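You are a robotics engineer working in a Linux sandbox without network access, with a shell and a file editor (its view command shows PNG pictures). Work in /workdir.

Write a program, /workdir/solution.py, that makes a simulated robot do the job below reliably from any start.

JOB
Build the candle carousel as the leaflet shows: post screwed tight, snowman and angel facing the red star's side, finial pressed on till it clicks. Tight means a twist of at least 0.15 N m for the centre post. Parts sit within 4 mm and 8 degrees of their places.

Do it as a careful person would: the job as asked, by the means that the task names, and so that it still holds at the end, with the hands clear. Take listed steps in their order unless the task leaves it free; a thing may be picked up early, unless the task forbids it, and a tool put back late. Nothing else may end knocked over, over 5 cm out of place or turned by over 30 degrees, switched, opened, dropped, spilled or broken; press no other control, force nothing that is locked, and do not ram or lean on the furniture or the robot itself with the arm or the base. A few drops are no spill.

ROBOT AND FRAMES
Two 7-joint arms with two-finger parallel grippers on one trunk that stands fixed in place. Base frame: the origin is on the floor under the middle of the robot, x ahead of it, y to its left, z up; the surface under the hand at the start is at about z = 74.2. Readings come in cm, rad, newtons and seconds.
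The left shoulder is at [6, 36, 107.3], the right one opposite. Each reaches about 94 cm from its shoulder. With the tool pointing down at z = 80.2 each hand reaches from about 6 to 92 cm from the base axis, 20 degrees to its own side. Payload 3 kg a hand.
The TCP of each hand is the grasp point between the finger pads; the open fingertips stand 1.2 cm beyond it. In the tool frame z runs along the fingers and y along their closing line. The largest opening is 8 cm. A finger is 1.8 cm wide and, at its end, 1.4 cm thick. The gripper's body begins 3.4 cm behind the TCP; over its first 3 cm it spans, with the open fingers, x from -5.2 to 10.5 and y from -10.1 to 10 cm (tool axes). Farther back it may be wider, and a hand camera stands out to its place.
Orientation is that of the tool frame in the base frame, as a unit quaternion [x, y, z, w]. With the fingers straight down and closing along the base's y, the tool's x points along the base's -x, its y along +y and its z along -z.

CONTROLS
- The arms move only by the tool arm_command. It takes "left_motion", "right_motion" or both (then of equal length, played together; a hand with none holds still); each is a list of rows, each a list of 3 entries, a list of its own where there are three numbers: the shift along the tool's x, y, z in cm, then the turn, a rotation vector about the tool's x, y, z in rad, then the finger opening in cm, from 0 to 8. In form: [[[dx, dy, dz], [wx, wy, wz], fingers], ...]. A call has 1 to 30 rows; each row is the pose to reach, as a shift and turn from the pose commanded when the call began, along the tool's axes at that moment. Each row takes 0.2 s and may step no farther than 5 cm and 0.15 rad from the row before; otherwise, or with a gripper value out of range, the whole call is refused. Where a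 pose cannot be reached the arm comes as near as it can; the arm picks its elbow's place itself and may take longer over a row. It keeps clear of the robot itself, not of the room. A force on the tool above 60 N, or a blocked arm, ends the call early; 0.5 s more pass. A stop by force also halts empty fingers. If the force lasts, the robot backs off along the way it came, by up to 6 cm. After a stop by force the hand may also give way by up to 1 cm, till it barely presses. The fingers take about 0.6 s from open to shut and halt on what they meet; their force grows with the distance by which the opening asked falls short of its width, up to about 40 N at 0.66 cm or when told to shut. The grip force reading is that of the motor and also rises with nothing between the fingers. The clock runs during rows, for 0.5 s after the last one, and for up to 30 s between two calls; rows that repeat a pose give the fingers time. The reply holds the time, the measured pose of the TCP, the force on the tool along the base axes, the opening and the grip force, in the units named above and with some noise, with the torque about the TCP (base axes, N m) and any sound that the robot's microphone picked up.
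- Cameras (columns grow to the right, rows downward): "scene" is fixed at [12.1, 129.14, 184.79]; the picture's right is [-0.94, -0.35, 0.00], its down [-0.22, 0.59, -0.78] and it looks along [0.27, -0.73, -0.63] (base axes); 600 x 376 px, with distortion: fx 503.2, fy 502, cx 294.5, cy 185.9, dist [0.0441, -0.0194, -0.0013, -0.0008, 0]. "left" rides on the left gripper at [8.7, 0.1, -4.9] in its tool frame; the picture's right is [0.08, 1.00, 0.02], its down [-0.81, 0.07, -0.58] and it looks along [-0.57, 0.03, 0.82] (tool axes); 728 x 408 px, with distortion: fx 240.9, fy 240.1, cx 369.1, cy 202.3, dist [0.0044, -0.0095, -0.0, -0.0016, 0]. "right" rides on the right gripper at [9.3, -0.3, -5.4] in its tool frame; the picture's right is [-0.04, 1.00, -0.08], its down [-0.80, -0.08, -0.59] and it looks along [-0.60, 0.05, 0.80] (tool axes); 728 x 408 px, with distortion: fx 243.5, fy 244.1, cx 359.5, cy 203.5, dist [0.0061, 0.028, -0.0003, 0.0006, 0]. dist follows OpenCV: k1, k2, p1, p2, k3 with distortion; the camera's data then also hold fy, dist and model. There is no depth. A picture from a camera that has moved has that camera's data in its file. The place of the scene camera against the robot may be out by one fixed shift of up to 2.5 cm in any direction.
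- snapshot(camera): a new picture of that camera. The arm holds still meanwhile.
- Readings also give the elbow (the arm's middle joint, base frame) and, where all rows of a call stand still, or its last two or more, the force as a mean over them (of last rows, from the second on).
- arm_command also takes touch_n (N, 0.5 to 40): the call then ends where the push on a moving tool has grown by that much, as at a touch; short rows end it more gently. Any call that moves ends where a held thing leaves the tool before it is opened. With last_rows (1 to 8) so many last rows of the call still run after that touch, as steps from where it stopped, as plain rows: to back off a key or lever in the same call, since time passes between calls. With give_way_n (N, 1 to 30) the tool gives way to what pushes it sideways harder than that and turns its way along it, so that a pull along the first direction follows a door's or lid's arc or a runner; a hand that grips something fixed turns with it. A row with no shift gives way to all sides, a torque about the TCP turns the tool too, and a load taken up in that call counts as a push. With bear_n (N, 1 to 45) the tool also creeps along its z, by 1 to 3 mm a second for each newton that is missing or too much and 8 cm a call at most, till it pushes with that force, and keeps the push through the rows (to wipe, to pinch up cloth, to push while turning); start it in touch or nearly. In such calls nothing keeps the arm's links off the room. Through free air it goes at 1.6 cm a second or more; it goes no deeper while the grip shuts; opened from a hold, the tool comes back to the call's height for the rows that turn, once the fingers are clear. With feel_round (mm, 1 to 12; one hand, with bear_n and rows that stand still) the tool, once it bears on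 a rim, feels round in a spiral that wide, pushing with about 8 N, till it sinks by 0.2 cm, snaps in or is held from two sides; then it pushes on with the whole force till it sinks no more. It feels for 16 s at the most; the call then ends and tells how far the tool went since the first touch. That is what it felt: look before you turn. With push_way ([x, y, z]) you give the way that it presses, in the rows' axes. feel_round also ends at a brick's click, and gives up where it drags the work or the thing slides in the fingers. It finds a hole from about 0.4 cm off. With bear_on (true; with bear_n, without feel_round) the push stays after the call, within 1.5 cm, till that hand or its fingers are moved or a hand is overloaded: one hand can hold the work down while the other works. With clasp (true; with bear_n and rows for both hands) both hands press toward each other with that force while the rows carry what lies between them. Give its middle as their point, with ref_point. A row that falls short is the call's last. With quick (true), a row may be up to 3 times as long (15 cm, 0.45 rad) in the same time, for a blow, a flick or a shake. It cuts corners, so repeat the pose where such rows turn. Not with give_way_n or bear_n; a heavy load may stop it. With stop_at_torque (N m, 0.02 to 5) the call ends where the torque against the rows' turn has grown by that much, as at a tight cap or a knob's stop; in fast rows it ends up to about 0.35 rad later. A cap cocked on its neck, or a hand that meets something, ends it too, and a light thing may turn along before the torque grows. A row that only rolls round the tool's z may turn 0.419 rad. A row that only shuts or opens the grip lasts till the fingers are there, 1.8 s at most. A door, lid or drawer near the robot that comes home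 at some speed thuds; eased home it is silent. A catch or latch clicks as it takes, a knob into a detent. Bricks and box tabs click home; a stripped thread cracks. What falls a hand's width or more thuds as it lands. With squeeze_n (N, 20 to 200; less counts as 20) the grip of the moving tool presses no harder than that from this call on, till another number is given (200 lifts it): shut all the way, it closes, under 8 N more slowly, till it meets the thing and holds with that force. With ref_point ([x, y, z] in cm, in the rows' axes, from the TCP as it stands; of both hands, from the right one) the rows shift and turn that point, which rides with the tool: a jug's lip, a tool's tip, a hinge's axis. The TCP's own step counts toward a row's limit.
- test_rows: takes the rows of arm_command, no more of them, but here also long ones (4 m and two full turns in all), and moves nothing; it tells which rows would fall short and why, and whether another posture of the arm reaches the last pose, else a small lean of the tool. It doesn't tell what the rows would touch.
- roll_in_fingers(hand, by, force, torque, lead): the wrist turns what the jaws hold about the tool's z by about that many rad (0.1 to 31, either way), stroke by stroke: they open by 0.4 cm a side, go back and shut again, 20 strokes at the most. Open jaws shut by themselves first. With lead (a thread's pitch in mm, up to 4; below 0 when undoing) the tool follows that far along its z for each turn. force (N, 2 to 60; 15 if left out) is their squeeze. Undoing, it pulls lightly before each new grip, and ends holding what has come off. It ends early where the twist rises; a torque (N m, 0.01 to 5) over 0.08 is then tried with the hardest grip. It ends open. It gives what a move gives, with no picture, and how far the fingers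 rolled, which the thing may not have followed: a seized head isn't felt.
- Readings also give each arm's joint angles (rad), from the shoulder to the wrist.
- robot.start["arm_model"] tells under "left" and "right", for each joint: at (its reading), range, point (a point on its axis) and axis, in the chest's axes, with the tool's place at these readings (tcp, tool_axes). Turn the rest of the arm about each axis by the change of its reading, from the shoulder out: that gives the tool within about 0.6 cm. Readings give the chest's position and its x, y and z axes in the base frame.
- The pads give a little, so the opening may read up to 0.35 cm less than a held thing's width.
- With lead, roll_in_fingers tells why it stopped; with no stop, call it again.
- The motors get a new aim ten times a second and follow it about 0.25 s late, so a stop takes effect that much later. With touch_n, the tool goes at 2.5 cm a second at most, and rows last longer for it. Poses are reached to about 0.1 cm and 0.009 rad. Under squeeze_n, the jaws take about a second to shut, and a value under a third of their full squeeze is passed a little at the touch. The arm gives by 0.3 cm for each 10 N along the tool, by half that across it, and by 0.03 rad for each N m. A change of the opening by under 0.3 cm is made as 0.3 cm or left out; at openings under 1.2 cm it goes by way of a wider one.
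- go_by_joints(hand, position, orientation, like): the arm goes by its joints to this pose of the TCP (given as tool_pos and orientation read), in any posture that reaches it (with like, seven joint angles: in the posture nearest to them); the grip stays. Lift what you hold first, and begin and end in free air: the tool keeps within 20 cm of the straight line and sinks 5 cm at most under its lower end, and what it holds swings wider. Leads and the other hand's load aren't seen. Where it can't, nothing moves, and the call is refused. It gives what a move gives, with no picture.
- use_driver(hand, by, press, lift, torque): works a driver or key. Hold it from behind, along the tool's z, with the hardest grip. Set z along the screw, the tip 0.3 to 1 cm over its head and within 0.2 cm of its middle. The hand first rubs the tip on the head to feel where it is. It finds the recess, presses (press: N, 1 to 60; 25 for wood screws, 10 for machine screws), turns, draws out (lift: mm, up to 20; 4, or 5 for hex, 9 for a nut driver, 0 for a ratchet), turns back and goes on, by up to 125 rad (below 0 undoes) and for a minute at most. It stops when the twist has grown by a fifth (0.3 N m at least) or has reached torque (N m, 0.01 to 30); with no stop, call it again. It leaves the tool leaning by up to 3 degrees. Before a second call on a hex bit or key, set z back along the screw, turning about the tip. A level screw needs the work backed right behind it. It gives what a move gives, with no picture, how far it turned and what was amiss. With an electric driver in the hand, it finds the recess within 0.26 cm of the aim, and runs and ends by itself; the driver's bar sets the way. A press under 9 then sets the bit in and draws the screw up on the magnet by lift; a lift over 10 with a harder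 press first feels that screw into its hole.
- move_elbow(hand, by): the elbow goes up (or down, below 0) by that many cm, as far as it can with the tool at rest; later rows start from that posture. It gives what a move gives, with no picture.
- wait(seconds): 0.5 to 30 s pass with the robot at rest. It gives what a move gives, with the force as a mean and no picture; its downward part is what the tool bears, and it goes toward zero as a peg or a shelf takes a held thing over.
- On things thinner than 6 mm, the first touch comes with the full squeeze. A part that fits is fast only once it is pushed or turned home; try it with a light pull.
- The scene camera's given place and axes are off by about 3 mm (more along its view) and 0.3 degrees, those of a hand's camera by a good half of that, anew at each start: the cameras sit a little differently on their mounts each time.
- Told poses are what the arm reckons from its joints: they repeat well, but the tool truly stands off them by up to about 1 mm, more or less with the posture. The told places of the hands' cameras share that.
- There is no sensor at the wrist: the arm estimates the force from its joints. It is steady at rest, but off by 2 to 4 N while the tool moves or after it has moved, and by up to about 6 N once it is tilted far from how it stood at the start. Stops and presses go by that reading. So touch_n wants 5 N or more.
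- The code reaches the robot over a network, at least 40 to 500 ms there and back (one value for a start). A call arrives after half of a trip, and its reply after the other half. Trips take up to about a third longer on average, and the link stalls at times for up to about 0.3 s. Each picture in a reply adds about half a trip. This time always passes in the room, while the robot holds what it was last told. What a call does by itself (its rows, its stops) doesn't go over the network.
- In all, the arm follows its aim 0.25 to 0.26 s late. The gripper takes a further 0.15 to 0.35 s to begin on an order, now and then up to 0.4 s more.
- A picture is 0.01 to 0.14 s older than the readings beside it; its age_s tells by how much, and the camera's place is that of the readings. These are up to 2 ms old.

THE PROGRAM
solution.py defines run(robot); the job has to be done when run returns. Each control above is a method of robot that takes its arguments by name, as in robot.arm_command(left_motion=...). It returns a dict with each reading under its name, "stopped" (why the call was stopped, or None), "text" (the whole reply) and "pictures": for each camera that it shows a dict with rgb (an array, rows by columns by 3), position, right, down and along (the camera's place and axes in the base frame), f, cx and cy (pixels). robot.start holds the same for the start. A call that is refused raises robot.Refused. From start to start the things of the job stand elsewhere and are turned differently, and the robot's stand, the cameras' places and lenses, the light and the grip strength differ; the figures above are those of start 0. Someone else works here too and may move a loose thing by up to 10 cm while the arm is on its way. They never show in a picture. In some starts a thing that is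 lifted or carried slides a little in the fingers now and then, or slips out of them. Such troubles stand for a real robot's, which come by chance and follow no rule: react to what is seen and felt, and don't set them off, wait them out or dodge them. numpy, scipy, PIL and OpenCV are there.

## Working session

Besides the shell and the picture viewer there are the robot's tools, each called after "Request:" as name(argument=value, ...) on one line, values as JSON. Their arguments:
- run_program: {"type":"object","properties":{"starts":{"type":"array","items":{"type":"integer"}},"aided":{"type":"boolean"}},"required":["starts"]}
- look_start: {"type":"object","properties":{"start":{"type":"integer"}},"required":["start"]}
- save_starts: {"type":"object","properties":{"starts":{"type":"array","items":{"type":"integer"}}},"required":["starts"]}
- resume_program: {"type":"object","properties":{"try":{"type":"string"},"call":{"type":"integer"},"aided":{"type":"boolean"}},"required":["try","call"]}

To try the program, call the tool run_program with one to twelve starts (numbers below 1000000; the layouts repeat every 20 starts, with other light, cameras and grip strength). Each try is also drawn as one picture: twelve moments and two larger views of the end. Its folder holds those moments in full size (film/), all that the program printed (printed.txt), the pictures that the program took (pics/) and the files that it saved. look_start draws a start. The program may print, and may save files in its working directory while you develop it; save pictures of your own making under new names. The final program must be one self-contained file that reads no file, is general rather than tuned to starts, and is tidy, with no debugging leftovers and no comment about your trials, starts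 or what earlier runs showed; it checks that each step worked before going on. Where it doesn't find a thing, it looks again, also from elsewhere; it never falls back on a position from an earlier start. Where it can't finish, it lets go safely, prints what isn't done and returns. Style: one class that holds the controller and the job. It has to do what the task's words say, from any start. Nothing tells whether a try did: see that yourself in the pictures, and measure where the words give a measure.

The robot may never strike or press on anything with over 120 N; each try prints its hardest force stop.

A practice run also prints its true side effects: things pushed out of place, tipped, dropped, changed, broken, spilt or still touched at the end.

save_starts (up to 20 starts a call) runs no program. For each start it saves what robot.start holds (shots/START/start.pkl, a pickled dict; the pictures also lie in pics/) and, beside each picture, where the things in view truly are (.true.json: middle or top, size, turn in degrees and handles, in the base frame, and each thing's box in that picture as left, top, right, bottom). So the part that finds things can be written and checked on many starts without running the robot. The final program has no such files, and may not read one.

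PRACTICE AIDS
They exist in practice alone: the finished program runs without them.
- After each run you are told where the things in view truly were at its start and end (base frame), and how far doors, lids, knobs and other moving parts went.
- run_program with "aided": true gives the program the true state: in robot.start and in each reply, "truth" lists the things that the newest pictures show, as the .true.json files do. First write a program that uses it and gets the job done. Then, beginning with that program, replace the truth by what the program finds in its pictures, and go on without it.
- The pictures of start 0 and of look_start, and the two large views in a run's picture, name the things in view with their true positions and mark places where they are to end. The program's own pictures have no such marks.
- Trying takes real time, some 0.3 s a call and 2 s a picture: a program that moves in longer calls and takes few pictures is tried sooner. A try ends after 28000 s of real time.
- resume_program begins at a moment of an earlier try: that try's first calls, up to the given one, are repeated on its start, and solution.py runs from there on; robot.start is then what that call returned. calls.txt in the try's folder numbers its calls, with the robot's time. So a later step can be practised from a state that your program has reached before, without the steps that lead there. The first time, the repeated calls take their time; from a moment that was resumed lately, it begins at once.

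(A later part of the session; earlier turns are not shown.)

```bash
cd /workdir && sed -n 1,480p src/30_builder.py
```

```text
# The leaflet's steps after the base, in order: each part and the place of its foot on the base.
FAN_STEP = ("fan", (0, 0, BOSS_TOP + 14.95))
STEPS = ([("post", (0, 0, BOSS_TOP))] + [(kind, (*peg, DECK)) for kind, peg in PEGS.items()]
         + [("candle", (*cup, DECK + 0.05)) for cup in CUPS] + [FAN_STEP, ("finial", (0, 0, BOSS_TOP + 17.8))])
# How far each part sinks onto or into its seat.
SINKS = {"post": 1.15, "tree": 1.2, "angel": 1.2, "snowman": 1.2, "candle": 1.45, "fan": 4.05, "finial": 1.2}
FIGURES, ON_POST, PUSH_FITS = ("angel", "snowman"), ("post", "fan", "finial"), ("candle", "finial")
CELLS = lattice(np.arange(15, 100, 0.5), np.arange(-70, 80, 0.5), [0])[:, :, 0]


class CarouselBuilder:
    """Finds the parts with the hand cameras, plans grasps that clear everything, and follows the leaflet."""

    def __init__(self, robot):
        self.robot, self.state = robot, robot.start
        self.arms = {hand: new_arm(robot.start, hand) for hand in SIDE}
        self.palettes = {hand: PALETTE for hand in SIDE}
        self.mounting = {hand: np.zeros(6) for hand in SIDE}
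        self.asked = {hand: 8.0 for hand in SIDE}
        self.lens, self.gaze, self.holds = {}, {}, {(hand, "spot"): stances() for hand in SIDE}
        for hand in SIDE:
            picture, (place, rot) = robot.start["pictures"][hand], self.pose(hand)
            self.lens[hand], self.gaze[hand] = (picture["position"] - place) @ rot, np.array(picture["along"]) @ rot
        self.table, self.bare, self.leaflet = 74.2, np.ones(CELLS.shape[:2], bool), np.zeros((0, 4))
        self.relief = np.full(CELLS.shape[:2], self.table + 23.5)
        self.base = self.home = self.brink = self.held = self.active = self.doubted = None
        self.loose, self.lost, self.done, self.tried = [], [], [], []
        self.clicked, self.rise = False, 0.0

    # Moving

    def pose(self, hand):
        return np.array(self.state[hand + "_tool_pos"]), Rotation.from_quat(self.state[hand + "_orientation"]).as_matrix()

    def angles(self, hand):
        return np.array(self.state[hand + "_joint angles"])

    def opening(self, hand):
        return self.state[hand + "_gripper_width"]

    def command(self, control, **arguments):
        """Calls a control; raises where it is refused or the held part has left the fingers."""
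        try:
            self.state = getattr(self.robot, control)(**arguments)
        except self.robot.Refused as refusal:
            raise RuntimeError(f"{control} was refused: {refusal}") from None
        log_call(self, control, arguments)  # DEV
        self.clicked |= any(sound in str(self.state.get("heard")) for sound in ("snap", "click"))
        if self.held and self.opening(self.active) < 0.2:
            lost, self.held = self.carried(), None
            self.release_to_room(lost, fallen=True)
            raise RuntimeError(f"the {lost.kind} slipped out of the fingers")

    def fingers(self, hand, opening, **options):
        self.asked[hand] = float(min(opening, 8))
        self.command("arm_command", **{hand + "_motion": [[[0, 0, 0], [0, 0, 0], self.asked[hand]]]}, **options)

    def glide(self, hand, place, rot=None, step=1.0, touch=12):
        """Moves the tool in a straight line, stopping at a touch; tells whether it got there."""
        here, now = self.pose(hand)
        shift, twist = (place - here) @ now, Rotation.from_matrix(now.T @ (now if rot is None else rot)).as_rotvec()
        count = int(min(28, 1 + max(np.linalg.norm(shift), 8 * np.linalg.norm(twist)) / step))
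        rows = [[(shift * f).tolist(), (twist * f).tolist(), self.asked[hand]] for f in np.arange(1, count + 1) / count]
        self.command("arm_command", **{hand + "_motion": rows + rows[-1:]}, **({"touch_n": touch} if touch else {}))
        return not self.state["stopped"] and np.linalg.norm(self.pose(hand)[0] - place) < 0.7

    def press(self, hand, force, **options):
        """Presses straight down."""
        self.command("arm_command", **{hand + "_motion": [[[0, 0, 0], [0, 0, 0], self.asked[hand]]] * 8}, bear_n=force,
                     push_way=(-self.pose(hand)[1][2]).tolist(), **options)

    def route(self, hand, place, rot):
        """The lowest free way to a pose: the tool's stops and their joint angles, joined to the ends by plumb lines."""
        arm, (here, now), balls = self.arms[hand], self.pose(hand), self.obstacles(hand)
        first, last = self.angles(hand), postures(arm, place[None], rot[None])[0][0]
        count = 2 + int(max(np.linalg.norm((place - here)[:2]) / 25, np.abs(last - first)[:6].max() / 1.1))
        between = np.linspace(first, last, count)
        rots, ways = np.r_[[now], forward(arm, between)[1][1:-1], [rot]], []
        for level in min(here[2], place[2]) + np.array([0, 1.5, 3, 5, 8, 11, 15, 19, 23, 28, 34, 40]):
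            stops = np.linspace(here, place, count).clip((-999, -999, level))
            angles, room = postures(arm, stops, rots, between)
            if level <= here[2]:
                angles[0], room[0] = first, 1
            if room[1:].min() < 0.01 or room[0] < -0.1:
                continue
            path = np.vstack([np.linspace(a, b, 6 + int(np.abs(b - a).max() / 0.03)) for a, b in zip(angles, angles[1:])])
            places, turns = forward(arm, path)[:2]
            gaps = [*hand_gaps(places, turns, self.opening(hand), self.lens[hand], balls, self.ground),
                    link_gaps(arm, path, balls, self.ground), places[:, 2] - stops[:, 2].min() + 5]
            if self.held:
                bulk = bulk_of(self.held)
                centres = bulk[:, :3] @ turns.transpose(0, 2, 1) + places[:, None]
                gaps.append([(np.minimum(ball_gaps(c, balls), c[:, 2] - self.ground(c)) - bulk[:, 3]).min() for c in centres])
            ways.append((np.min(gaps), stops, rots, angles))
            if ways[-1][0] > 1.6:
                break
        gap, *way = max(ways, key=lambda option: option[0], default=[0])
        if gap < 0.8:
            log(self, "no way", [round(w[0], 1) for w in ways], here, place, first, last)  # DEV
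            raise RuntimeError("there is no free way for the arm")
        return way

    def follow_route(self, hand, place, rot):
        stops, rots, angles = self.route(hand, place, rot)
        free = stops[0, 2] < self.pose(hand)[0][2] + 0.1 or self.glide(hand, stops[0])
        for stop, attitude, like in zip(stops[1:], rots[1:], angles[1:]):
            if free:
                self.command("go_by_joints", hand=hand, position=stop.tolist(), like=like.tolist(),
                             orientation=Rotation.from_matrix(attitude).as_quat().tolist())
                free = not self.state["stopped"]
        return free and (stops[-1, 2] < place[2] + 0.1 or self.glide(hand, place, rot, touch=8))

    def travel(self, hand, place, rot):
        """Goes to a pose; where there is no direct way, by way of a pose high on the hand's own side."""
        if self.active not in (hand, None):
            self.park(self.active)
        self.active, held = hand, self.held
        try:
            arrived = self.follow_route(hand, place, rot)
        except RuntimeError as trouble:
            log(self, "DETOUR", trouble)  # DEV
            if self.held is not held:
                raise trouble
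            high = np.array([52, 30 * SIDE[hand], self.table + 34])
            arrived = self.follow_route(hand, high, spun(-0.8 * SIDE[hand]) @ DOWN) and self.follow_route(hand, place, rot)
        if not arrived:
            raise RuntimeError("the arm was stopped on its way")

    def park(self, hand):
        self.travel(hand, np.array([40, 50 * SIDE[hand], self.table + 35]), spun(-0.8 * SIDE[hand]) @ DOWN)
        self.active = None

    # What is where

    def seat(self, step):
        kind, foot = step[0], on(self.base, step[1])
        return thing_at(kind, foot + self.rise * (kind in ON_POST) * UP, self.base.rot, self.base.scale, kind in FIGURES)

    def things(self, without=None):
        fixed = [self.base] + [self.seat(step) for step in self.done] if self.base else []
        return [thing for thing in fixed + self.loose if thing is not without]

    def due(self):
        return [step for step in STEPS if step not in self.done]

    def carried(self):
        return moved(self.held, *self.pose(self.active))

    def forget(self, thing):
        self.loose = [other for other in self.loose if other is not thing]

    def release_to_room(self, thing, fallen=False):
        """Enters a thing that has left the hand among the others."""
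        if thing.kind == "base":
            self.base = thing_at("base", (*thing.foot[:2], self.table), spun(heading(thing.rot[:, 0])), thing.scale)
            return
        if fallen and np.linalg.norm((thing.foot - self.base.foot)[:2]) > 1:
            thing.foot[2] = self.ground(thing.foot)
        self.loose.append(thing)

    def ground(self, points):
        """The height of the table, a board or the base's deck under each point."""
        cell = np.round((points[..., :2] - CELLS[0, 0, :2]) * 2).astype(int).clip(0, np.array(self.relief.shape) - 1)
        height = self.relief[cell[..., 0], cell[..., 1]]
        if not self.base:
            return height
        over = np.linalg.norm(points[..., :2] - self.base.foot[:2], axis=-1) < 10.1 * self.base.scale
        return np.maximum(height, over * (self.table + DECK * self.base.scale))

    def inland(self, points):
        """How far each point is from the table's front edge."""
        return points[..., 0] - self.brink[0] - self.brink[1] * points[..., 1]

    def obstacles(self, hand, without=None):
        """Balls for all that a hand has to keep clear of; the other arm counts unless it has yet to be parked."""
        other = OTHER[hand]
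        place, rot = self.pose(other)
        arm = np.r_[[(*(place - 8 * rot[:, 2]), 12)], link_balls(self.arms[other], self.angles(other)[None])[0]]
        return np.r_[all_balls(self.things(without) + self.lost), self.leaflet, arm[:0] if other == self.active else arm]

    def free_spot(self, wish, radius, without):
        """A spot of bare table near the wished one, with room for the hand round it."""
        cells = CELLS[ndimage.distance_transform_edt(self.bare) > 2 * radius][::3]
        if not len(cells):
            raise RuntimeError("there is no free spot on the table")
        balls = np.vstack([self.leaflet[:17]] + [bulk_of(thing) for thing in self.things(without)]) * (1, 1, 0, 1)
        cost = np.linalg.norm(cells[:, :2] - wish, axis=1) + 0.3 * (radius + 9 - ball_gaps(cells, balls)).clip(0) ** 2
        return cells[cost.argmin()] + self.table * UP

    # Looking

    def colour(self, view):
        classify(view, self.palettes[view.hand], CELLS[40:130:4, 40:260:4][self.bare[40:130:4, 40:260:4]] + self.table * UP)

    def look(self, hand):
        reply = self.robot.snapshot(camera=hand)
        view = new_view(reply["pictures"][hand], hand, *self.pose(hand), self.opening(hand))
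        log_view(self, view, reply)  # DEV
        remount(view, self.mounting[hand])
        self.colour(view)
        return view

    def look_down(self, hand, stations):
        """Pictures from high over the table, at those stations (x, y, yaw) that the arm gets to."""
        views, shoulder = [], self.arms[hand].points[0, :2]
        for x, y, yaw in stations:
            out = (x, y) - shoulder
            place = np.r_[shoulder + unit(out) * np.clip(np.linalg.norm(out), 38, 74), self.table + 28]
            try:
                self.travel(hand, place, spun(yaw) @ DOWN)
            except RuntimeError:
                continue
            views.append(self.look(hand))
        return views

    def look_round(self, attempt):
        """Pictures of both sides of the table from all round; each attempt uses other stations."""
        stations = [(70, -3, 22, 4), (0, -3, 22, 10), (-90, -3, 22, 6), (-170, 0, 20, 5), (-140, -14, 12, 0)]
        (x, y), views = self.home[:2] + [(0, 0), (-12, 0), (4, 0), (-20, 0)][attempt % 4], []
        for hand in sorted(SIDE, key=lambda name: name != self.active):
            yaws = np.radians([np.clip(yaw + 35 * (attempt % 3), -170, 80) * SIDE[hand] for yaw, *_ in stations])
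            views += self.look_down(hand, [(x + dx - back * np.cos(yaw), y + dy * SIDE[hand] - back * np.sin(yaw), yaw)
                                           for yaw, (_, dx, dy, back) in zip(yaws, stations)])
        return views

    def seek_base(self):
        """Looks from ever more places till the base is found."""
        heights, views = self.table + np.array([0] if self.base else [-0.9, 0, 0.9]), []
        for x, y, yaw in ((55, 17, 0), (48, 10, -0.8), (66, 20, -1.6), (40, 25, 0.6)):
            for hand in sorted(SIDE, key=lambda name: name != self.active):
                views += self.look_down(hand, [(x, y * SIDE[hand], yaw * SIDE[hand])])
            base = len(views) > 1 and find_base(views[-4:], [], heights, self.base)
            if base:
                return self.note_base(base)
        raise RuntimeError("the base was not found")

    def showing_base(self, views, balls):
        """Those views in which neither the fingers nor the fan hide most of the base."""
        marks, cover = on(self.base, MODELS["base"].paint[:, :3]), np.array([ball for ball in balls if ball[2] > self.table + 17])
        return [view for view in views if np.linalg.norm(view.place - self.base.foot) < 55 and unhidden(view, marks, cover).mean() > 0.4]

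    def on_deck(self, part):
        return np.linalg.norm((part.foot - self.base.foot)[:2]) < 10 * self.base.scale and part.foot[2] > self.table + 1.5

    def note_base(self, base):
        """Enters the base's new pose; the loose parts on its deck have gone along."""
        for part in filter(self.on_deck, self.loose):
            rot = base.rot @ self.base.rot.T
            vars(part).update(vars(moved(part, base.foot - rot @ self.base.foot, rot)))
        self.base, self.table = base, base.foot[2]

    def track_base(self, views, balls):
        """Follows the base in those views that show it well; tells whether it is about where it was."""
        views = self.showing_base(views, balls)
        if not views:
            return True
        base = rated(fit(self.base, views, balls, np.diag([0.5, 0.5, 0, 0, 0, 0.05, 0])), views[-1:], balls)
        for latest in (views, views[-1:])[:len(views)]:
            other = (base.match < 0.43 or base.paint < 0.45) and find_base(latest, [], [self.table], self.base)
            if other and min(rated(other, latest[-1:], []).match, other.paint) > 0.38:
                if other.match * other.paint > 1.4 * base.match * base.paint:
                    base, views, balls = other, latest, []
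        log_fit(self, "track", rated(base, views, balls), views)  # DEV
        if rated(base, views, balls).match < LEAST_BASE_MATCH:
            return False
        near = apart(base, self.base) < 1 and base.rot[:, 0] @ self.base.rot[:, 0] > 0.98
        self.note_base(base)
        return near

    def survey(self):
        """Tunes the cameras on the base, and maps the leaflet, the boards and the parts."""
        for hand in SIDE:
            place = self.pose(hand)[0]
            self.glide(hand, place.clip((-999, -999, self.table + 32)))
            self.park(hand)
        for _ in range(3):
            self.base = None
            self.seek_base()
            self.home = self.base.foot
            views = self.look_round(0)
            if self.track_base(views, []) and all(rated(self.base, [view], []).paint > 0.2 for view in self.showing_base(views, [])):
                break
        for hand in SIDE:
            self.palettes[hand] = learnt_palette([view for view in views if view.hand == hand], self.base)
        for view in views:
            self.colour(view)
        self.base, self.mounting = calibrate(self.base, views)
        for view in views:
            remount(view, self.mounting[view.hand])
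        self.table, self.leaflet = self.base.foot[2], find_leaflet(views, self.base)
        log_fit(self, "survey", rated(self.base, views, []), views)  # DEV
        self.take_stock(views)
        self.map_table(views)
        for attempt in (1, 2):
            if any(self.missing(kind) for kind in KEYS):
                self.take_stock(self.look_round(attempt))

    def map_table(self, views):
        """Notes where the table is bare, and the heights of the boards, their collars and any clutter."""
        scale, cells = self.base.scale, CELLS + self.table * UP
        boards = find_boards(views, cells + 0.9 * scale * UP)
        bare = ndimage.gaussian_filter(mean_share(views, cells, "wood", "white", "brass") - mean_share(views, cells, "black"), 2) > 0.45
        self.brink = find_brink(views, self.base)
        top = (self.inland(CELLS) > 2.5) & ~boards
        self.bare = (bare | (np.linalg.norm(cells - self.base.foot, axis=2) < 12 * scale)) & top
        clutter = ndimage.binary_opening(top & ~self.bare & (np.abs(CELLS[..., 1] - self.home[1]) > 45), np.ones((12, 12)))
        collars = find_collars(views, self.palettes, cells + 1.8 * scale * UP)
        collars = ndimage.binary_closing(collars & ndimage.binary_erosion(boards), iterations=2)
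        uncollared = all_balls([thing for thing in self.loose if thing.kind not in ("candle", "post")]) * (1, 1, 0, 1)
        collars[collars] = ball_gaps(CELLS[collars], uncollared) > 0.9
        collars = ndimage.binary_opening(collars, np.ones((3, 3)))
        self.relief = self.table + scale * np.max([0.9 * ndimage.binary_dilation(boards), 2.9 * collars, 7 * clutter], 0)

    def missing(self, kind):
        return sum(step[0] == kind for step in self.due()) - sum(part.kind == kind for part in self.loose)

    def take_stock(self, views, **area):
        """Adds the missing parts that these views show."""
        for kind in KEYS:
            if self.missing(kind) > 0:
                found = find_parts(kind, self.missing(kind), views, self.things(), self.base.scale, self.table, **area)
                for part in found:  # DEV
                    log_fit(self, "stock", part, views)  # DEV
                self.loose += found

    def viewpoints(self, hand, thing, views):
        """Free poses from which the camera sees a thing: first those near it and on another side than the views."""
        target, arm, lens = middle_of(thing), self.arms[hand], self.lens[hand]
        nearest = {"base": 19, "post": 21, "fan": 15, "finial": 11.5}.get(thing.kind, 13)
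        tilts, distances, spins = np.array(list(itertools.product((-0.3, 0, 0.3), nearest * 1.2 ** np.arange(6), range(24)))).T
        rots = SPINS[spins.astype(int)] @ turn(np.outer(tilts, (0, -1, 0))) @ DOWN
        ways = -rots @ self.gaze[hand]
        eyes = target + ways * distances[:, None]
        places, balls = eyes - rots @ lens, self.obstacles(hand)
        angles, room = postures(arm, places, rots)
        gaps = [np.minimum(*hand_gaps(places + up * UP, rots, 8, lens, balls, self.ground)) for up in (0, 5, 10, 15)]
        free = (room > 0.15) & (np.min(gaps, 0) > 2.2) & (link_gaps(arm, angles, balls, self.ground) > 2.5)
        others, points = screens(self.things(thing)), balls_of(thing)[:, :3]
        score = -3 * np.array([behind(eye, points, others + (0, 0, 0, 0.5)).mean() for eye in eyes])
        score -= 1.2 * np.log(distances) + 0.12 * np.abs(angles - self.angles(hand)).max(1)
        if views:
            score += 1.5 * np.arccos((ways @ unit(np.array([view.place for view in views]) - target).T).clip(0.3, 1)).min(1)
        if thing.kind in FIGURES:
            score += 0.5 * tilts * stands(thing) - 0.6 * thing.faced * ways @ thing.rot[:, 1] * (1 if thing.kind == "snowman" else -1)
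        return [(places[k], rots[k]) for k in np.argsort(-score) if free[k]]

    def approach(self, hands, thing, views):
        """Brings the first of these hands that gets there to a viewpoint; returns that hand."""
        for hand in hands:
            for place, rot in self.viewpoints(hand, thing, views)[:15:5]:
                try:
                    self.travel(hand, place, rot)
                    return hand
                except RuntimeError as trouble:
                    print(f"Trying another viewpoint: {trouble}.")
        raise RuntimeError(f"no camera gets to the {thing.kind}")

    def close_views(self, thing):
        """Yields a growing list of close pictures of a thing, from two on."""
        side = "left" if thing.foot[1] > 0 else "right"
        hand, views = (self.active or side) if abs(thing.foot[1]) < 14 else side, []
        while len(views) < 6:
            hand = self.approach((hand, OTHER[hand]), thing, views)
            if self.asked[hand] < 8:
                self.fingers(hand, 8)
            views.append(self.look(hand))
            if len(views) > 1:
                yield views

    def inspect_base(self):
        for _ in range(3):
            if self.track_base(next(self.close_views(self.base)), screens(self.things())):
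                return
            self.seek_base()

    def inspect(self, part):
        """Measures a loose part in close pictures, following it if it has moved; one that they don't show counts as lost."""
        first = moved(part, 0, np.eye(3))
        for views in self.close_views(part):
            if np.linalg.norm((part.foot - self.base.foot)[:2]) < 12:
                before = part.foot
                if not self.track_base(views, screens(self.things())) and np.linalg.norm(part.foot - before) > 1:
                    raise RuntimeError("the base has moved")
            balls = screens(self.things(part))
            found = refitted(part, views[-3:], balls)
            found.match *= not overlaps(found, self.things(part))
            if found.match < SURE_MATCH:
                area = first.foot[:2, None] + (-15, 15)
                found = max([found] + find_parts(part.kind, 1, views[-3:], self.things(part), part.scale, self.table, area),
                            key=lambda thing: thing.match)
            sure = found.match >= LEAST_MATCH and not self.is_collar(found)
            steady = sure and apart(found, part) < 0.5 and found.rot[:, 2] @ part.rot[:, 2] > 0.98
            if sure and (part.kind == "angel" or part.kind == "snowman" and stands(found)):
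                found = rated(with_facing(found, views, balls), views, balls)
                steady &= len(views) == 6 or found.certainty > 0.1 and part.faced and found.rot[:, 0] @ part.rot[:, 0] > 0.995
            log_fit(self, f"inspect{len(views)}", found, views)  # DEV
            if sure:
                vars(part).update(vars(found if found.faced else levelled(found)))
            if len(views) >= 3 and steady:
                self.check_neighbours(part, views)
                return True
            if len(views) >= 4 and not sure:
                break
        self.forget(part)
        self.lost += [first, part]
        return False

    def is_collar(self, found):
        """Whether something that looks a little like the finial is one of the boards' wooden collars."""
        return found.kind == "finial" and found.paint < 0.55 and middle_of(found)[2] < self.ground(middle_of(found))

    def check_neighbours(self, part, views):
        """Brings the loose parts round a part up to date."""
        for other in [other for other in self.loose if other is not part and apart(other, part) < 16]:
            balls = screens(self.things(other))
            seeing = [view for view in views if unhidden(view, balls_of(other)[:, :3], balls).mean() > 0.7]
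            if len(seeing) > 1 and rated(other, seeing, balls).match < LEAST_MATCH:
                area = other.foot[:2, None] + (-12, 12)
                for found in find_parts(other.kind, 1, views, self.things(other), other.scale, self.table, area):
                    log_fit(self, "neighbour", found, views)  # DEV
                    vars(other).update(vars(found))
        self.take_stock(views, area=part.foot[:2, None] + (-14, 14))

    def locate(self, seat):
        """A freshly measured loose part for a seat: the one that is there already, or else the easiest to reach."""
        for attempt in range(1, 6):
            parts = [part for part in self.loose if part.kind == seat.kind]
            for part in sorted(parts, key=lambda part: apart(part, seat) - 8 * min(3, self.room_round(part))
                               - 99 * (apart(part, seat) < 2)):
                if self.inspect(part):
                    self.lost = []
                    return part
            if attempt == 3 and FAN_STEP in self.done:
                self.take_off(FAN_STEP)
            views = self.look_round(attempt)
            self.track_base(views, screens(self.things()))
            self.take_stock(views)
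        raise RuntimeError(f"the {seat.kind} was not found")

    def room_round(self, part):
        balls = bulk_of(part)
        return (ball_gaps(balls[:, :3], all_balls(self.things(part))) - balls[:, 3]).min()

    # Planning grasps

    def holds_for(self, hand, thing):
        if (hand, thing.kind) not in self.holds:
            self.holds[hand, thing.kind] = holds_of(thing.kind, thing.scale, self.lens[hand])
        return self.holds[hand, thing.kind]

    def ratings(self, hand, thing, without, least=0.0):
        """How well each hold of a thing in this pose clears the room and suits the arm; minus infinity where it doesn't.

        With least below zero, holds that graze something by so much count too, unless they have been tried.
        """
        holds, arm, balls = self.holds_for(hand, thing), self.arms[hand], self.obstacles(hand, without)
        places, rots = holds.places @ thing.rot.T + thing.foot, thing.rot @ ATTITUDES
        room, clear = np.where(rots[..., 2, 2] < 0.05, 0.35, -1), np.full(rots.shape[:2], 0.5)
        for back, up in ((0, 0), (5.5, 0), (3, 12)):
            ok = room > 0.08
            if ok.any():
                angles, spare = postures(arm, places.mean(0)[ok] - back * rots[ok][:, :, 2] + up * UP, rots[ok])
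                room[ok] = np.minimum(room[ok], spare)
                clear[ok] = np.minimum(clear[ok], 0.3 * (link_gaps(arm, angles, balls, self.ground) - 1))
        clear = np.where((room > 0.08) & (clear > 0) & np.isfinite(holds.merit), clear, -9)
        rots = np.broadcast_to(rots, (*clear.shape, 3, 3))
        for back, up in ((0, 0), (2.5, 0), (5.5, 0), (0, 2.5), (0, 5.5), (5.5, 6), (0, 11), (5.5, 13)):
            for chunk in np.array_split(np.argwhere(clear > least), 8):
                k = tuple(chunk.T)
                if len(chunk):
                    fingers, body = hand_gaps(places[k] - back * rots[k][:, :, 2] + up * UP, rots[k], holds.opening[k],
                                              self.lens[hand], balls, self.ground)
                    clear[k] = np.minimum(clear[k], np.minimum(fingers - 0.05, 0.5 * (body - 0.3)))
        pads = pad_places(places, rots, holds.width)
        doubt = sum((1.5 - np.linalg.norm(pads - spot, axis=-1).min(-1)).clip(0, 1) for spot in self.tried)
        return np.where(clear > least * (doubt < 1), 3 * clear + 2 * room + holds.merit / 2 - doubt, -np.inf)

    def plan(self, thing, hand, start, end):
```

```bash
cd /workdir && sed -n 481,935p src/30_builder.py
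```

```text
        """The best hold that suits both ratings, or None; a round part may turn about its axis on the way."""
        turns = range(1 if thing.faced else len(SPINS))
        total = np.array([start + np.roll(end, -k, 2) for k in turns])
        if not np.isfinite(total.max()):
            return None
        k, *index = np.unravel_index(total.argmax(), total.shape)
        holds, index = self.holds_for(hand, thing), tuple(index)
        INDEX[float(total.max())] = index  # DEV
        return SimpleNamespace(hand=hand, place=holds.places[index], rot=ATTITUDES[index[1:]], width=holds.width[index],
                               opening=holds.opening[index], spin=SPINS[k], score=total.max(), endwise=ENDWISE[index[1:]])

    def best_plan(self, thing, starts, ends):
        plans = [self.plan(thing, hand, starts[hand], ends[hand]) for hand in SIDE]
        return max(filter(None, plans), key=lambda plan: plan.score + 0.5 * (plan.hand == self.active), default=None)

    def note_try(self, thing, plan):
        """Makes holds like this one a later choice, should the thing have to be taken from the same place again."""
        self.tried += list(pad_places(thing.rot @ plan.place + thing.foot, thing.rot @ plan.rot, plan.width))

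    def both_ratings(self, thing, without, least=0.0):
        return {hand: self.ratings(hand, thing, without, least) for hand in SIDE}

    # Handling

    def grasp(self, thing, plan, squeeze=200):
        """Takes hold of a thing, after a last look that it is still there."""
        hand, place, rot = plan.hand, thing.rot @ plan.place + thing.foot, thing.rot @ plan.rot
        log(self, "grasp", thing.kind, hand, "way", INDEX[plan.score][0], "lean", round(np.degrees(np.r_[LEANS, 9, 9][INDEX[plan.score][1]])), "score", round(plan.score, 2))  # DEV
        self.fingers(hand, plan.opening)
        self.travel(hand, place - 5.5 * rot[:, 2], rot)
        view, balls = self.look(hand), screens(self.things(thing))
        seen = fit(thing, [view], balls, np.eye(7)[:2] * 0.3)
        log_fit(self, f"pregrasp d{apart(seen, thing):.2f}e{edge_match(seen, [view], balls):.2f}", rated(seen, [view], balls), [view])  # DEV
        gone = len(outline(thing, view, balls)[0]) > 30 and (edge_match(seen, [view], balls) < 0.28 or apart(seen, thing) > 0.55)
        if gone and not (self.doubted and apart(self.doubted, thing) < 0.3):
            self.doubted = moved(thing, 0, np.eye(3))
            raise RuntimeError(f"the {thing.kind} has moved")
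        if self.glide(hand, place - 0.8 * rot[:, 2], rot, touch=7):
            self.glide(hand, place, rot, 0.25, 6)
        if np.linalg.norm(self.pose(hand)[0] - place) < 0.5:
            self.fingers(hand, 0, squeeze_n=20 if plan.endwise else squeeze)
        log(self, "width", self.opening(hand), round(plan.width, 2), "off", self.pose(hand)[0] - place)  # DEV
        if not max(0.2, plan.width - 0.6) < self.opening(hand) < plan.width + 0.4:
            self.fingers(hand, plan.opening)
            self.back_off(hand)
            self.note_try(thing, plan)
            raise RuntimeError(f"the fingers didn't get round the {thing.kind} as planned")
        place, rot = self.pose(hand)
        self.held = moved(thing, -place @ rot, rot.T)
        if not plan.endwise:
            self.held = moved(self.held, 0, swing(self.held.rot[:, 2], self.held.rot[:, 2] * (1, 0, 1)))
            self.held.foot[1] = 0
        self.forget(thing)

    def back_off(self, hand):
        place, rot = self.pose(hand)
        self.glide(hand, place - 5.5 * rot[:, 2], touch=15)

    def let_go(self, opening):
        thing, self.held = self.carried(), None
        self.release_to_room(thing)
        self.fingers(self.active, opening)
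        self.back_off(self.active)
        return thing

    def check_hold(self):
        """Takes a picture of the held part, and follows it where it has slid; returns the picture."""
        view, (place, rot) = self.look(self.active), self.pose(self.active)
        log_fit(self, "believed", self.carried(), [view])  # DEV
        seen = slid(self.carried(), view, place, rot)
        log_fit(self, "inhand here m%.2f %s" % (DEBUG[0].match, "SLID" if seen is DEBUG[1] else ""), DEBUG[1], [view])  # DEV
        self.held = moved(seen, -place @ rot, rot.T)
        return view

    def lift(self, thing, plan):
        self.grasp(thing, plan)
        if thing.kind == "base":
            self.base = None
        if not self.glide(plan.hand, self.pose(plan.hand)[0] + (2 if thing.kind == "base" else 3.2) * UP, touch=20):
            raise RuntimeError(f"the {thing.kind} doesn't come free")

    def tool_for(self, goal, height):
        """The tool's pose that holds the part this high above a goal."""
        rot = goal.rot @ self.held.rot.T
        return goal.foot + height * UP - rot @ self.held.foot, rot

    def lower(self, goal, rim=0.0):
        """Lowers the held part towards a goal till it touches; returns how far above the goal that is."""
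        for height, step, touch in ((rim + 0.9, 0.4, 7), (rim + 0.45, 0.15, 6), (-0.8, 0.15, 5.5)):
            if not self.glide(self.active, *self.tool_for(goal, height), step, touch):
                break
        log(self, "lowered", self.carried().foot - goal.foot, self.state[self.active + "_contact_force"], bool(self.state["stopped"]))  # DEV
        log_fit(self, "touch", self.carried(), [])  # DEV
        return self.carried().foot[2] - goal.foot[2]

    def carry(self, thing, goal, plan):
        """Moves a thing to a pose on the bare table."""
        self.lift(thing, plan)
        goal = thing_at(goal.kind, goal.foot, goal.rot @ plan.spin, goal.scale)
        self.travel(plan.hand, *self.tool_for(goal, 2))
        self.lower(goal)
        self.let_go(plan.opening)

    def rests(self, part):
        """Poses in which a part can be let go on a free spot: standing, lying, or leaning so little that it rights itself."""
        side = 1 if part.foot[1] > self.base.foot[1] else -1
        spot = self.free_spot((self.home[0] - 19, 26 * side), 9 if part.kind in ("post", "fan") else 4, part)
        yaws, roll = spun(np.radians(np.arange(0, 360, 45))), levelled(part).rot.T @ part.rot
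        rots = list(yaws[::1 if part.faced else 8])
        for tilt in [] if stands(part) else LYING[part.kind][:1] + [0.33] * (part.kind in PEGS):
            rots += list(yaws @ turn([0, tilt, 0]) @ roll)
        return [resting(part.kind, spot, rot, part.scale, part.faced) for rot in rots]

    def put_aside(self, part, starts, ends=None):
        """Moves a part to a free spot, posed so that a hold rated in ends will do next; tells whether that can be done."""
        upright, options = None, []
        for rest in self.rests(part):
            there = self.both_ratings(rest, part)
            upright, first = upright or there, self.best_plan(part, starts, there)
            second, roundabout = self.best_plan(part, there, ends or there), self.best_plan(part, there, upright)
            if first and (second or roundabout):
                options.append((first.score + (second.score if second else roundabout.score - 9) + rest.rot[2, 2] ** 8, rest, first))
        if options:
            self.carry(part, *max(options, key=lambda option: option[0])[1:])
        return bool(options)

    def make_room(self, thing, reach):
        """Moves the nearest loose part within reach of a thing out of the way; tells whether there was one to move."""
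        bulk = bulk_of(thing)
        gaps = [((ball_gaps(bulk[:, :3], balls_of(other)) - bulk[:, 3]).min(), other) for other in self.loose if other is not thing]
        for gap, other in sorted(gaps, key=lambda pair: pair[0]):
            if gap < reach and self.inspect(other) and self.put_aside(other, self.both_ratings(other, other)):
                return True
        return False

    def lanes(self, part):
        """The free level shifts that give a part more room, each with that room; the best first."""
        balls, others = balls_of(part), np.r_[all_balls(self.things(part)), self.leaflet]

        def room(shift, margin):
            points = balls[:, None, :3] + shift + rays(12) * (balls[:, None, 3:] + margin).clip(0)
            return np.mean((ball_gaps(points, others) > 0) & (self.ground(points) < points[..., 2] - 0.35))

        def ease(shift):
            return room(shift, 1.2) + room(shift, 2.6) - (1 - self.inland(part.foot + shift) / 8).clip(0)

        shifts = [way * length for way in rays(24) for length in (3, 6.5)
                  if all(room(way * run, -0.4) == 1 for run in np.arange(0.5, length + 0.5, 0.5))]
        lanes = [(ease(shift), shift) for shift in shifts if self.inland(part.foot + shift) > 3]
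        return sorted((lane for lane in lanes if lane[0] > ease(0) + 0.04), key=lambda lane: -lane[0])

    def nudge(self, part):
        """Pushes a lying part that is too hemmed in to be gripped out into the open; tells whether there was a way."""
        options, balls, middle = [], balls_of(part), middle_of(part)
        for ease, shift in [] if stands(part) else self.lanes(part):
            way = unit(shift)
            behind_part = middle - way * (((middle - balls[:, :3]) @ way + balls[:, 3]).max() + 2)
            spot = thing_at("spot", (*behind_part[:2], self.ground(middle)), spun(heading(way)), 1, True)
            ends = self.both_ratings(moved(spot, shift + 0.6 * way, np.eye(3)), part)
            midway = self.both_ratings(moved(spot, shift / 2, np.eye(3)), part)
            plan = self.best_plan(spot, self.both_ratings(spot, None), {hand: np.minimum(ends[hand], midway[hand]) for hand in SIDE})
            if plan and plan.score > -1.5:
                options.append((plan.score + 6 * ease, spot, shift + 0.6 * way, plan))
            if len(options) == 5:
                break
        if options:
            self.shove(part, *max(options, key=lambda option: option[0])[1:])
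        return bool(options)

    def shove(self, part, spot, shift, plan):
        """Sets the shut fingers down on a spot behind a part and moves them slowly along."""
        hand, place, rot = plan.hand, spot.rot @ plan.place + spot.foot, spot.rot @ plan.rot
        log(self, "NUDGE", part.kind, hand, shift, plan.place, round(plan.score, 1))  # DEV
        self.note_try(spot, plan)
        self.fingers(hand, 0)
        self.travel(hand, place - 5.5 * rot[:, 2], rot)
        if self.glide(hand, place, rot, 0.4, 7):
            self.glide(hand, place + shift, rot, 0.25, 8)
            part.foot = part.foot + 0.85 * (self.pose(hand)[0] - place)
        self.back_off(hand)

    def take_off(self, step):
        """Takes a mounted part off again and puts it aside; tells whether that can be done."""
        part = self.seat(step)
        self.done.remove(step)
        self.loose.append(part)
        return self.inspect(part) and self.put_aside(part, self.both_ratings(part, part))

    def dig_out(self, part):
        """Gets a fallen part away from the carousel, taking off the fan and the figures in the way; tells whether it did."""
        steps = [step for step in self.done if step == FAN_STEP or step[0] in PEGS and apart(self.seat(step), part) < 8]
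        steps.sort(key=lambda step: apart(self.seat(step), part) * (step != FAN_STEP))
        for _ in range(7):
            if apart(part, self.base) > 18 or self.put_aside(part, self.both_ratings(part, part)):
                return True
            if not (self.nudge(part) or steps and self.take_off(steps.pop(0))):
                break
            if not self.inspect(part):
                raise RuntimeError(f"the {part.kind} has moved")
        return self.put_aside(part, self.both_ratings(part, part, -0.6))

    def recover(self):
        """After a mishap: sets down what is held, and frees the hand."""
        try:
            if self.held:
                part = self.carried()
                if part.kind != "base" and self.glide(self.active, self.pose(self.active)[0] + 5 * UP):
                    side = SIDE[self.active]
                    spot = self.free_spot((self.home[0] - 19, 24 * side), 9 if part.kind == "fan" else 4, None)
                    part = resting(part.kind, spot, part.rot, part.scale, part.faced)
                    self.travel(self.active, *self.tool_for(part, 3))
        except RuntimeError as trouble:
            print(f"While setting a part down: {trouble}.")
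        if self.held:
            self.glide(self.active, self.pose(self.active)[0] - 25 * UP, touch=6)
            self.let_go(self.opening(self.active) + 1.2)

    # The job

    def fetch_base(self):
        """Stands the base where both hands can reach round it, its star towards the robot."""
        for reach in (0.8, 6, 12):
            for _ in range(3):
                if not self.make_room(self.base, reach):
                    break
            self.inspect_base()
            goal = thing_at("base", self.free_spot((46, 0), 12 * self.base.scale, self.base), spun(-1.0), self.base.scale)
            starts, ends = (self.both_ratings(base, self.base) for base in (self.base, goal))
            plan = self.best_plan(self.base, starts, self.from_above(ends)) or self.best_plan(self.base, starts, ends)
            if plan:
                self.carry(self.base, goal, plan)
                return self.inspect_base()

    @staticmethod
    def from_above(ratings):
        """Only the holds straight along the part's axis."""
        straight = np.resize(PAD_SPOTS[:, 0] == 0, len(ratings["left"]))[:, None, None] & (ATTITUDES[..., 2, 2] < -0.999)
        return {hand: np.where(straight, table, -np.inf) for hand, table in ratings.items()}

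    def plan_for(self, part, seat, choosy):
        """A hold that takes a part to its seat; or None, after moving it or a neighbour to make way for one."""
        starts, ends = self.both_ratings(part, part), self.both_ratings(seat, part)
        if part.kind == "post":
            ends = self.from_above(ends)
        plan = self.best_plan(part, starts, ends)
        cramped = not plan or choosy and plan.score < 2 and (self.room_round(part) < 8 or not stands(part))
        if cramped and self.put_aside(part, starts, ends):
            return None
        if plan or self.make_room(part, 6) or self.nudge(part):
            return plan
        if self.dig_out(part) if apart(part, self.base) <= 18 else self.put_aside(part, self.both_ratings(part, part, -0.6), ends):
            return None
        raise RuntimeError(f"there is no way to take the {part.kind}")

    def plan_in_place(self, part, seat):
        """A hold for a part that is on its seat already."""
        part.rot, part.faced = part.rot if part.faced else seat.rot, True
        starts, ends = self.both_ratings(part, part), self.both_ratings(seat, part)
        plan = self.best_plan(part, starts, self.from_above(ends) if part.kind in ON_POST else ends)
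        if not plan:
            raise RuntimeError(f"there is no way to get at the {part.kind}")
        return plan

    def mount(self, step):
        """Gets a step's part onto its seat and sees it there; the finial is felt and heard there instead."""
        kind, tight, felt = step[0], False, None
        for attempt in range(8):
            part = felt or self.locate(self.seat(step))
            if step != self.due()[0]:
                return self.dig_out(part)
            seat = self.seat(step)
            off = part.foot - seat.foot
            askew = np.degrees(abs(wrapped(heading(part.rot[:, 0]) - heading(seat.rot[:, 0])))) * part.faced
            started = (np.linalg.norm(off[:2]) < 0.6 and -0.6 < off[2] < SINKS[kind] * part.scale - 0.25
                       and part.rot[2, 2] > 0.99 and askew < 17)
            log(self, "mount", kind, off, started, round(askew, 1))  # DEV
            home = {"post": tight, "finial": self.clicked}.get(kind, off[2] < 0.2 + 0.02 * attempt)
            if started and home and askew < 2.5 + 0.5 * attempt:
                self.forget(part)
                self.done.append(step)
                return
            plan = self.plan_in_place(part, seat) if started else self.plan_for(part, seat, attempt == 0)
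            if started and kind in PUSH_FITS:
                self.push_home(part, plan)
            elif started:
                self.grasp(part, plan)
                if kind in FIGURES:
                    self.note_try(part, plan)
                self.sink(thing_at(kind, (*self.carried().foot[:2], seat.foot[2]), seat.rot, seat.scale), -0.6)
            elif plan:
                self.lift(part, plan)
                self.insert(step, plan)
            placed = bool(self.held)
            if placed and kind == "post":
                self.screw_down(step, plan)
                tight = self.tighten(step)
            elif placed:
                part = self.let_go(plan.opening)
            felt = part if kind == "finial" and (placed or started and self.clicked) else None
        raise RuntimeError(f"the {kind} doesn't sit right")

    def insert(self, step, plan):
        """Brings the held part over its seat, checks both in a picture, and sets it in."""
        for _ in range(3):
            goal, rim = self.seat(step), SINKS[step[0]] * self.base.scale
            goal.rot = goal.rot @ plan.spin
            self.travel(plan.hand, *self.tool_for(goal, rim + longest_slide(goal)))
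            if self.track_base([self.check_hold()], screens(self.things() + [self.carried()])):
                goal.foot, goal.rot = self.seat(step).foot, self.base.rot @ plan.spin if goal.faced else goal.rot
                self.clicked = False
                return self.find_thread(goal, rim) if step[0] == "post" else self.sink(goal, rim)
        raise RuntimeError("the base is not where it was")

    def sink(self, goal, rim):
        """Lowers the held part into its seat and presses it down, feeling round where it stays on the rim."""
        height = self.lower(goal, rim)
        for options in ({}, {"feel_round": 4}, {"feel_round": 7}):
            if height > 0.6:
                self.press(self.active, 10, **options)
                height = self.carried().foot[2] - goal.foot[2]
                log(self, "felt", options, self.carried().foot - goal.foot, self.state["stopped"])  # DEV
                log_fit(self, "felt", self.carried(), [])  # DEV
            if height > 0.6 and options:
                height = self.lower(goal, height)
        if abs(height) > 0.6:
            raise RuntimeError(f"the {goal.kind} doesn't go into its seat")
        if goal.kind not in ON_POST:
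            self.press(self.active, 17 if goal.kind in PUSH_FITS else 9)
            log(self, "pressed", self.carried().foot - goal.foot, self.state[self.active + "_contact_force"])  # DEV

    def push_home(self, part, plan):
        """Presses on a part's tip with nearly shut fingers; on the finial ever harder, till it clicks."""
        hand, rot, self.clicked = plan.hand, part.rot @ plan.rot, False
        place = on(part, MODELS[part.kind].height * UP) - 1.2 * rot[:, 2]
        self.fingers(hand, 0.6)
        self.travel(hand, place + 3 * UP, rot)
        if self.glide(hand, place + 0.4 * UP, rot, 0.4, 7) and self.glide(hand, place - (SINKS[part.kind] + 0.4) * UP, rot, 0.15, 6):
            self.back_off(hand)
            raise RuntimeError(f"the fingers missed the tip of the {part.kind}")
        for force in (16, 24, 32, 40, 45, 45) if part.kind == "finial" else (16, 30):
            if not self.clicked:
                self.press(hand, force)
                log(self, "pushed", force, self.pose(hand)[0] - place, self.state[hand + "_contact_force"], self.opening(hand))  # DEV
        self.glide(hand, place + 4 * UP, rot, touch=None)

    def find_thread(self, goal, rim):
        """Taps the post on the stud, first beside the thread and then round it, till it drops in."""
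        def tap(offset):
            return self.lower(moved(goal, offset, np.eye(3)), rim)

        top = max(tap(offset) for offset in 0.45 * rays(2))
        for offset in np.r_[[(0, 0, 0)], 0.15 * rays(6), 0.28 * rays(12), 0.42 * rays(16)]:
            if top - 0.8 < tap(offset) < top - 0.22:
                return
        raise RuntimeError("the post doesn't find its thread")

    def screw_down(self, step, plan):
        """Rolls the held post down its thread and lets go."""
        post, self.held = self.carried(), None
        self.release_to_room(post)
        for _ in range(2):
            self.command("roll_in_fingers", hand=plan.hand, by=14.5, force=20, lead=1.2)
        self.fingers(plan.hand, plan.opening)
        self.back_off(plan.hand)
        post.foot[2] = self.seat(step).foot[2]

    def tighten(self, step):
        """Turns the post by its bulb, pressing the base to the table; tells whether the wrist has felt enough twist."""
        for push, squeeze, enough in ((0.45, 32, 0.3), (0.55, 200, 0.23), (0.8, 200, 0.2), (0.3, 200, 0.2)):
            post = self.locate(self.seat(step))
            if apart(post, self.seat(step)) > 0.6:
                break
            tables = self.both_ratings(post, post)
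            for table in tables.values():
                table[:] = np.min([np.roll(table, k, 2) for k in range(3)], 0)
                table[np.arange(len(table)) != len(PAD_SPOTS)] = -np.inf
            plan = self.best_plan(post, tables, tables)
            if not plan:
                break
            self.grasp(post, plan, squeeze)
            hand, (place, rot) = plan.hand, self.pose(plan.hand)
            self.glide(hand, place - push * UP, rot, 0.2, None)
            torques = []
            for _ in range(3):
                place, rot = self.pose(hand)
                self.glide(hand, place, spun(-0.16) @ rot, 0.2, None)
                torques.append(self.state[hand + "_wrist_torque"][2])
            self.release_to_room(self.carried())
            self.held = None
            self.fingers(hand, plan.opening)
            twist = np.mean(torques[1:]) - self.state[hand + "_wrist_torque"][2]
            log(self, "twist", round(twist, 2), torques, yaws(self))  # DEV
            self.back_off(hand)
            if twist >= enough:
                self.rise += post.foot[2] - self.seat(step).foot[2]
                return True
        return False

    def review(self):
        """Looks the carousel over; a part that has left its seat is to be mounted again."""
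        views = next(itertools.islice(self.close_views(self.base), 2, None))
        if not self.track_base(views, screens(self.things())):
            raise RuntimeError("the base is not where it was")
        for step in list(self.done):
            self.done.remove(step)
            part, balls = self.seat(step), screens(self.things())
            seen = rated(fit(part, views, balls, freedom_of(part, 0.3, 0.001)), views, balls)
            log_fit(self, "review", seen, views)  # DEV
            if step[0] in ON_POST or seen.match >= LEAST_MATCH and apart(seen, part) < 0.45:
                self.done.append(step)
            else:
                self.loose.append(part)

    def persist(self, action, *arguments):
        """Does something, recovering from mishaps and trying again a few times."""
        for attempt in range(8):
            try:
                if attempt:
                    self.recover()
                    self.inspect_base()
                return action(*arguments)
            except (RuntimeError, ValueError) as trouble:
                print(f"Trouble: {trouble}.")
                log(self, "TROUBLE", trouble)  # DEV
        raise RuntimeError("it failed too often")

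    def assemble(self, steps):
        """Mounts those of these steps' parts that are due, in the leaflet's order."""
        for _ in range(2 * len(steps)):
            if set(self.due()) & set(steps):
                log_stage(self)  # DEV
                self.persist(self.mount, self.due()[0])

    def build(self):
        """Does the whole job; whatever happens, it ends with empty hands clear of the work."""
        try:
            self.survey()
            self.persist(self.fetch_base)
            self.assemble(STEPS[:STEPS.index(FAN_STEP)])
            self.persist(self.review)
            self.assemble(STEPS)
        except Exception as trouble:
            print(f"Giving up: {trouble}.")
        for tidy in (self.recover, lambda: self.active and self.park(self.active)):
            try:
                tidy()
            except RuntimeError as trouble:
                print(f"While clearing the hands: {trouble}.")
        left = [kind for kind, _ in self.due()]
        print("Not done: " + ", ".join(left) + "." if left else "The carousel is built.")


def run(robot):
    return dev_run(robot)  # DEV
    CarouselBuilder(robot).build()
```

```bash
cd /workdir && cat dev/hooks.py && cat dev/lg.sh dev/sum.py && ls runs | tail -30 && ls runs/035_start1015 && tail -5 runs/035_start1015/calls.txt
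```

```text
import pickle, time, traceback
np.set_printoptions(precision=2, suppress=True, linewidth=220)
DEV = SimpleNamespace(file=None, n=0, truth=[], calls=0, t0=time.time())


def log(bot, *words):
    if DEV.file is None:
        DEV.file = open("log.txt", "w")
    print("%4d %5.0f" % (DEV.calls, bot.state["t"]), *words, file=DEV.file, flush=True)


def log_call(bot, control, arguments):
    DEV.calls += 1
    DEV.truth = bot.state.get("truth", [])
    s = bot.state
    extra = [l[:150] for l in s["text"].split("\n") if not l.startswith(("left_", "right_", "chest", "t:", "left j", "right j", "stops so far")) and "as much as was asked" not in l]
    if extra:
        log(bot, "   .", control, *extra)


def true_of(kind, near):
    ts = [t for t in DEV.truth if t["name"].split()[-1].replace("wheel", "fan") == kind]
    return min(ts, key=lambda t: np.linalg.norm(t["centre"] - near), default=None)


def yaws(bot):
    return [t["yaw"] for t in (true_of("post", np.zeros(3)), true_of("base", np.zeros(3))) if t]


def slim(bot):
    return {k: v for k, v in bot.state.items() if k.startswith(("left_", "right_")) or k == "t"}


def world(bot):
    return {k: v for k, v in vars(bot).items() if k not in ("robot", "state", "holds", "relief", "bare", "arms")} | {"state": slim(bot)}


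def log_view(bot, view, reply):
    DEV.calls += 1
    DEV.truth = reply.get("truth", [])
    view.n = DEV.calls
    p = dict(reply["pictures"][view.hand]); p.pop("rgb")
    with open("views.pkl", "ab") as f:
        pickle.dump(dict(n=view.n, hand=view.hand, picture=p, pose=bot.pose(view.hand), opening=bot.opening(view.hand), truth=DEV.truth, world=world(bot)), f)


def log_fit(bot, tag, thing, views):
    if thing is None:
        return log(bot, tag, "None")
    t = true_of(thing.kind, middle_of(thing))
    tilt = np.degrees(np.arccos(thing.rot[2, 2].clip(-1, 1)))
    yaw = np.degrees(heading(thing.rot[:, 0]))
    text = "%s %s %s t%.0f" % (tag, thing.kind, middle_of(thing), tilt) + (" y%.1f" % yaw if thing.faced else "")
    text += "".join(" %s%.2f" % (k[0], getattr(thing, k)) for k in ("match", "paint", "certainty") if hasattr(thing, k))
    if t:
        text += " | err %s t%d" % (middle_of(thing) - t["centre"], t["tilt"])
        if thing.faced and t["tilt"] < 20:
            text += " dy%.1f" % np.degrees(wrapped(np.radians(yaw - t["yaw"])))
    log(bot, "  ", text)


def log_stage(bot):
    with open("stage_%d.pkl" % DEV.calls, "wb") as f:
        pickle.dump({k: v for k, v in vars(bot).items() if k not in ("robot", "state", "holds")} | {"state": slim(bot)}, f)
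    log(bot, "STAGE", len(bot.done), "real %.0f cpu %.0f" % (time.time() - DEV.t0, time.process_time()))


def dev_run(robot):
    DEV.file, DEV.calls, DEV.t0 = None, 0, time.time()
    bot = CarouselBuilder(robot)
    try:
        bot.build()
    except Exception:
        print(traceback.format_exc()[-900:])
    log_stage(bot)
#!/bin/bash
# lg.sh RUN FROM TO
awk -v a=${2:-0} -v b=${3:-9999} '$1>=a && $1<=b' /workdir/runs/$1/log.txt | grep -v -E "believed|inspect2|  touch |stock" | sed -E 's/ +/ /g; s/\[ /[/g; s/ \]/]/g' | cut -c1-${4:-150}
import sys,glob,re,pickle,numpy as np
from types import SimpleNamespace
np.set_printoptions(precision=2,suppress=True)
for d in sorted(glob.glob(f'/workdir/runs/{sys.argv[1]}_*')):
    L=open(d+'/log.txt').read().split('\n')
    print('==',d.split('_')[-1],' '.join(l.split()[0] for l in L if 'STAGE' in l),'|',open(d+'/printed.txt').read().strip().split('\n')[-1][:100])
    for l in L:
        if re.search('TROUBLE|SLID|DETOUR|limit|thud|crack|twist [-0-9]',l): print('  ',re.sub(' +',' ',l)[:130])
026_start77
026_start80
026_start85
026_start97
027_start1000
027_start1001
027_start1002
027_start1003
027_start1004
027_start1005
027_start1006
027_start1007
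027_start1008
027_start1009
027_start1010
027_start1011
028_start1012
028_start1013
028_start1014
028_start1015
028_start1016
028_start1017
028_start1018
028_start1019
030_start1015
031_start1015
032_start1015
033_start1015
034_start1015
035_start1015
calls.txt
film
film.png
log.txt
pics
printed.txt
solution.py
stage_1076.pkl
stage_1119.pkl
stage_1151.pkl
stage_1241.pkl
stage_1309.pkl
stage_162.pkl
stage_203.pkl
stage_234.pkl
stage_25.pkl
stage_342.pkl
stage_382.pkl
stage_414.pkl
stage_524.pkl
stage_567.pkl
stage_601.pkl
stage_709.pkl
stage_751.pkl
stage_783.pkl
stage_893.pkl
stage_936.pkl
stage_967.pkl
views.pkl
2600 6775.5 s snapshot
2601 6780.5 s arm_command
2602 6785.6 s go_by_joints
2603 6788.5 s arm_command
2604 6788.6 s snapshot
```

```bash
cd /workdir && bash dev/lg.sh 035_start1015 0 70 170 | head -60; cat runs/035_start1015/printed.txt | head -20; sed -n 1315,1345p runs/035_start1015/calls.txt
```

```text
 8 3137 inspect3 finial [49.58 27.2 74.95] t84 m0.51 p0.92 | err [-0.02 0.1 0.05] t82
 8 3137 grasp finial left way 5 lean 516 score -1.58
 12 3153 pregrasp d0.10e0.41 finial [49.49 27.16 74.95] t84 m0.41 p0.95 | err [-0.11 0.06 0.05] t82
 15 3159 width 3.5 3.49 off [-0.13 0.03 0.03]
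 23 3188 lowered [-0.03 0.04 -0.01] [-0.4, 0.4, 0.0] True
 25 3192 PLACED
 25 3192 STAGE 9 real 56 cpu 10
 34 3206 inspect3 finial [40.68 18.84 74.92] t84 m0.58 p0.84 | err [0.18 0.14 0.02] t82
 34 3206 mount finial [-7.19 10.03 -20.52] False 0.0
 34 3206 grasp finial left way 5 lean 516 score -1.21
 37 3225 pregrasp d0.10e0.39 finial [40.78 18.82 74.92] t84 m0.39 p0.84 | err [0.28 0.12 0.02] t82
 40 3232 width 2.35 3.49 off [-0.05 0.15 0.01]
 42 3237 TROUBLE the fingers didn't get round the finial as planned
 50 3248 track base [46.43 7.52 75.94] t0 y-53.1 m0.57 p0.62 | err [0.03 0.02 0.14] t0 dy-0.1
 63 3287 inspect3 finial [41.92 18.09 74.83] t84 m0.59 p0.87 | err [0.02 0.09 -0.07] t84
 63 3287 mount finial [-6.24 10.77 -20.61] False 0.0
 70 3318 inspect3 fan [46.44 7.55 93.72] t0 m0.53 p0.75 | err [0.04 0.05 0.12] t0
 70 3318 grasp fan left way 0 lean 0 score 4.24
Trouble: the fingers didn't get round the finial as planned.
Trouble: there is no way to take the finial.
Trouble: there is no way to take the finial.
Trouble: there is no way to take the finial.
Trouble: there is no way to take the finial.
Trouble: there is no way to take the finial.
Trouble: there is no way to take the finial.
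Trouble: the fan slipped out of the fingers.
due [('fan', (0, 0, 17.7)), ('finial', (0, 0, 20.55))]
1315 3183.5 s arm_command
1316 3185.0 s arm_command
1317 3186.7 s arm_command
1318 3188.3 s arm_command
1319 3189.3 s arm_command
1320 3192.4 s arm_command
1321 3194.2 s go_by_joints
1322 3195.5 s arm_command
1323 3195.7 s snapshot
1324 3200.1 s arm_command
1325 3202.8 s go_by_joints
1326 3203.0 s snapshot
1327 3205.0 s go_by_joints
1328 3206.5 s arm_command
1329 3206.6 s snapshot
1330 3222.0 s arm_command
1331 3225.2 s go_by_joints
1332 3225.3 s snapshot
1333 3228.2 s arm_command
1334 3229.7 s arm_command
1335 3232.5 s arm_command
1336 3234.2 s arm_command
1337 3237.2 s arm_command
1338 3239.5 s go_by_joints
1339 3240.8 s arm_command
1340 3240.9 s snapshot
1341 3242.7 s arm_command
1342 3244.8 s go_by_joints
1343 3246.8 s go_by_joints
1344 3248.2 s arm_command
1345 3248.3 s snapshot
```

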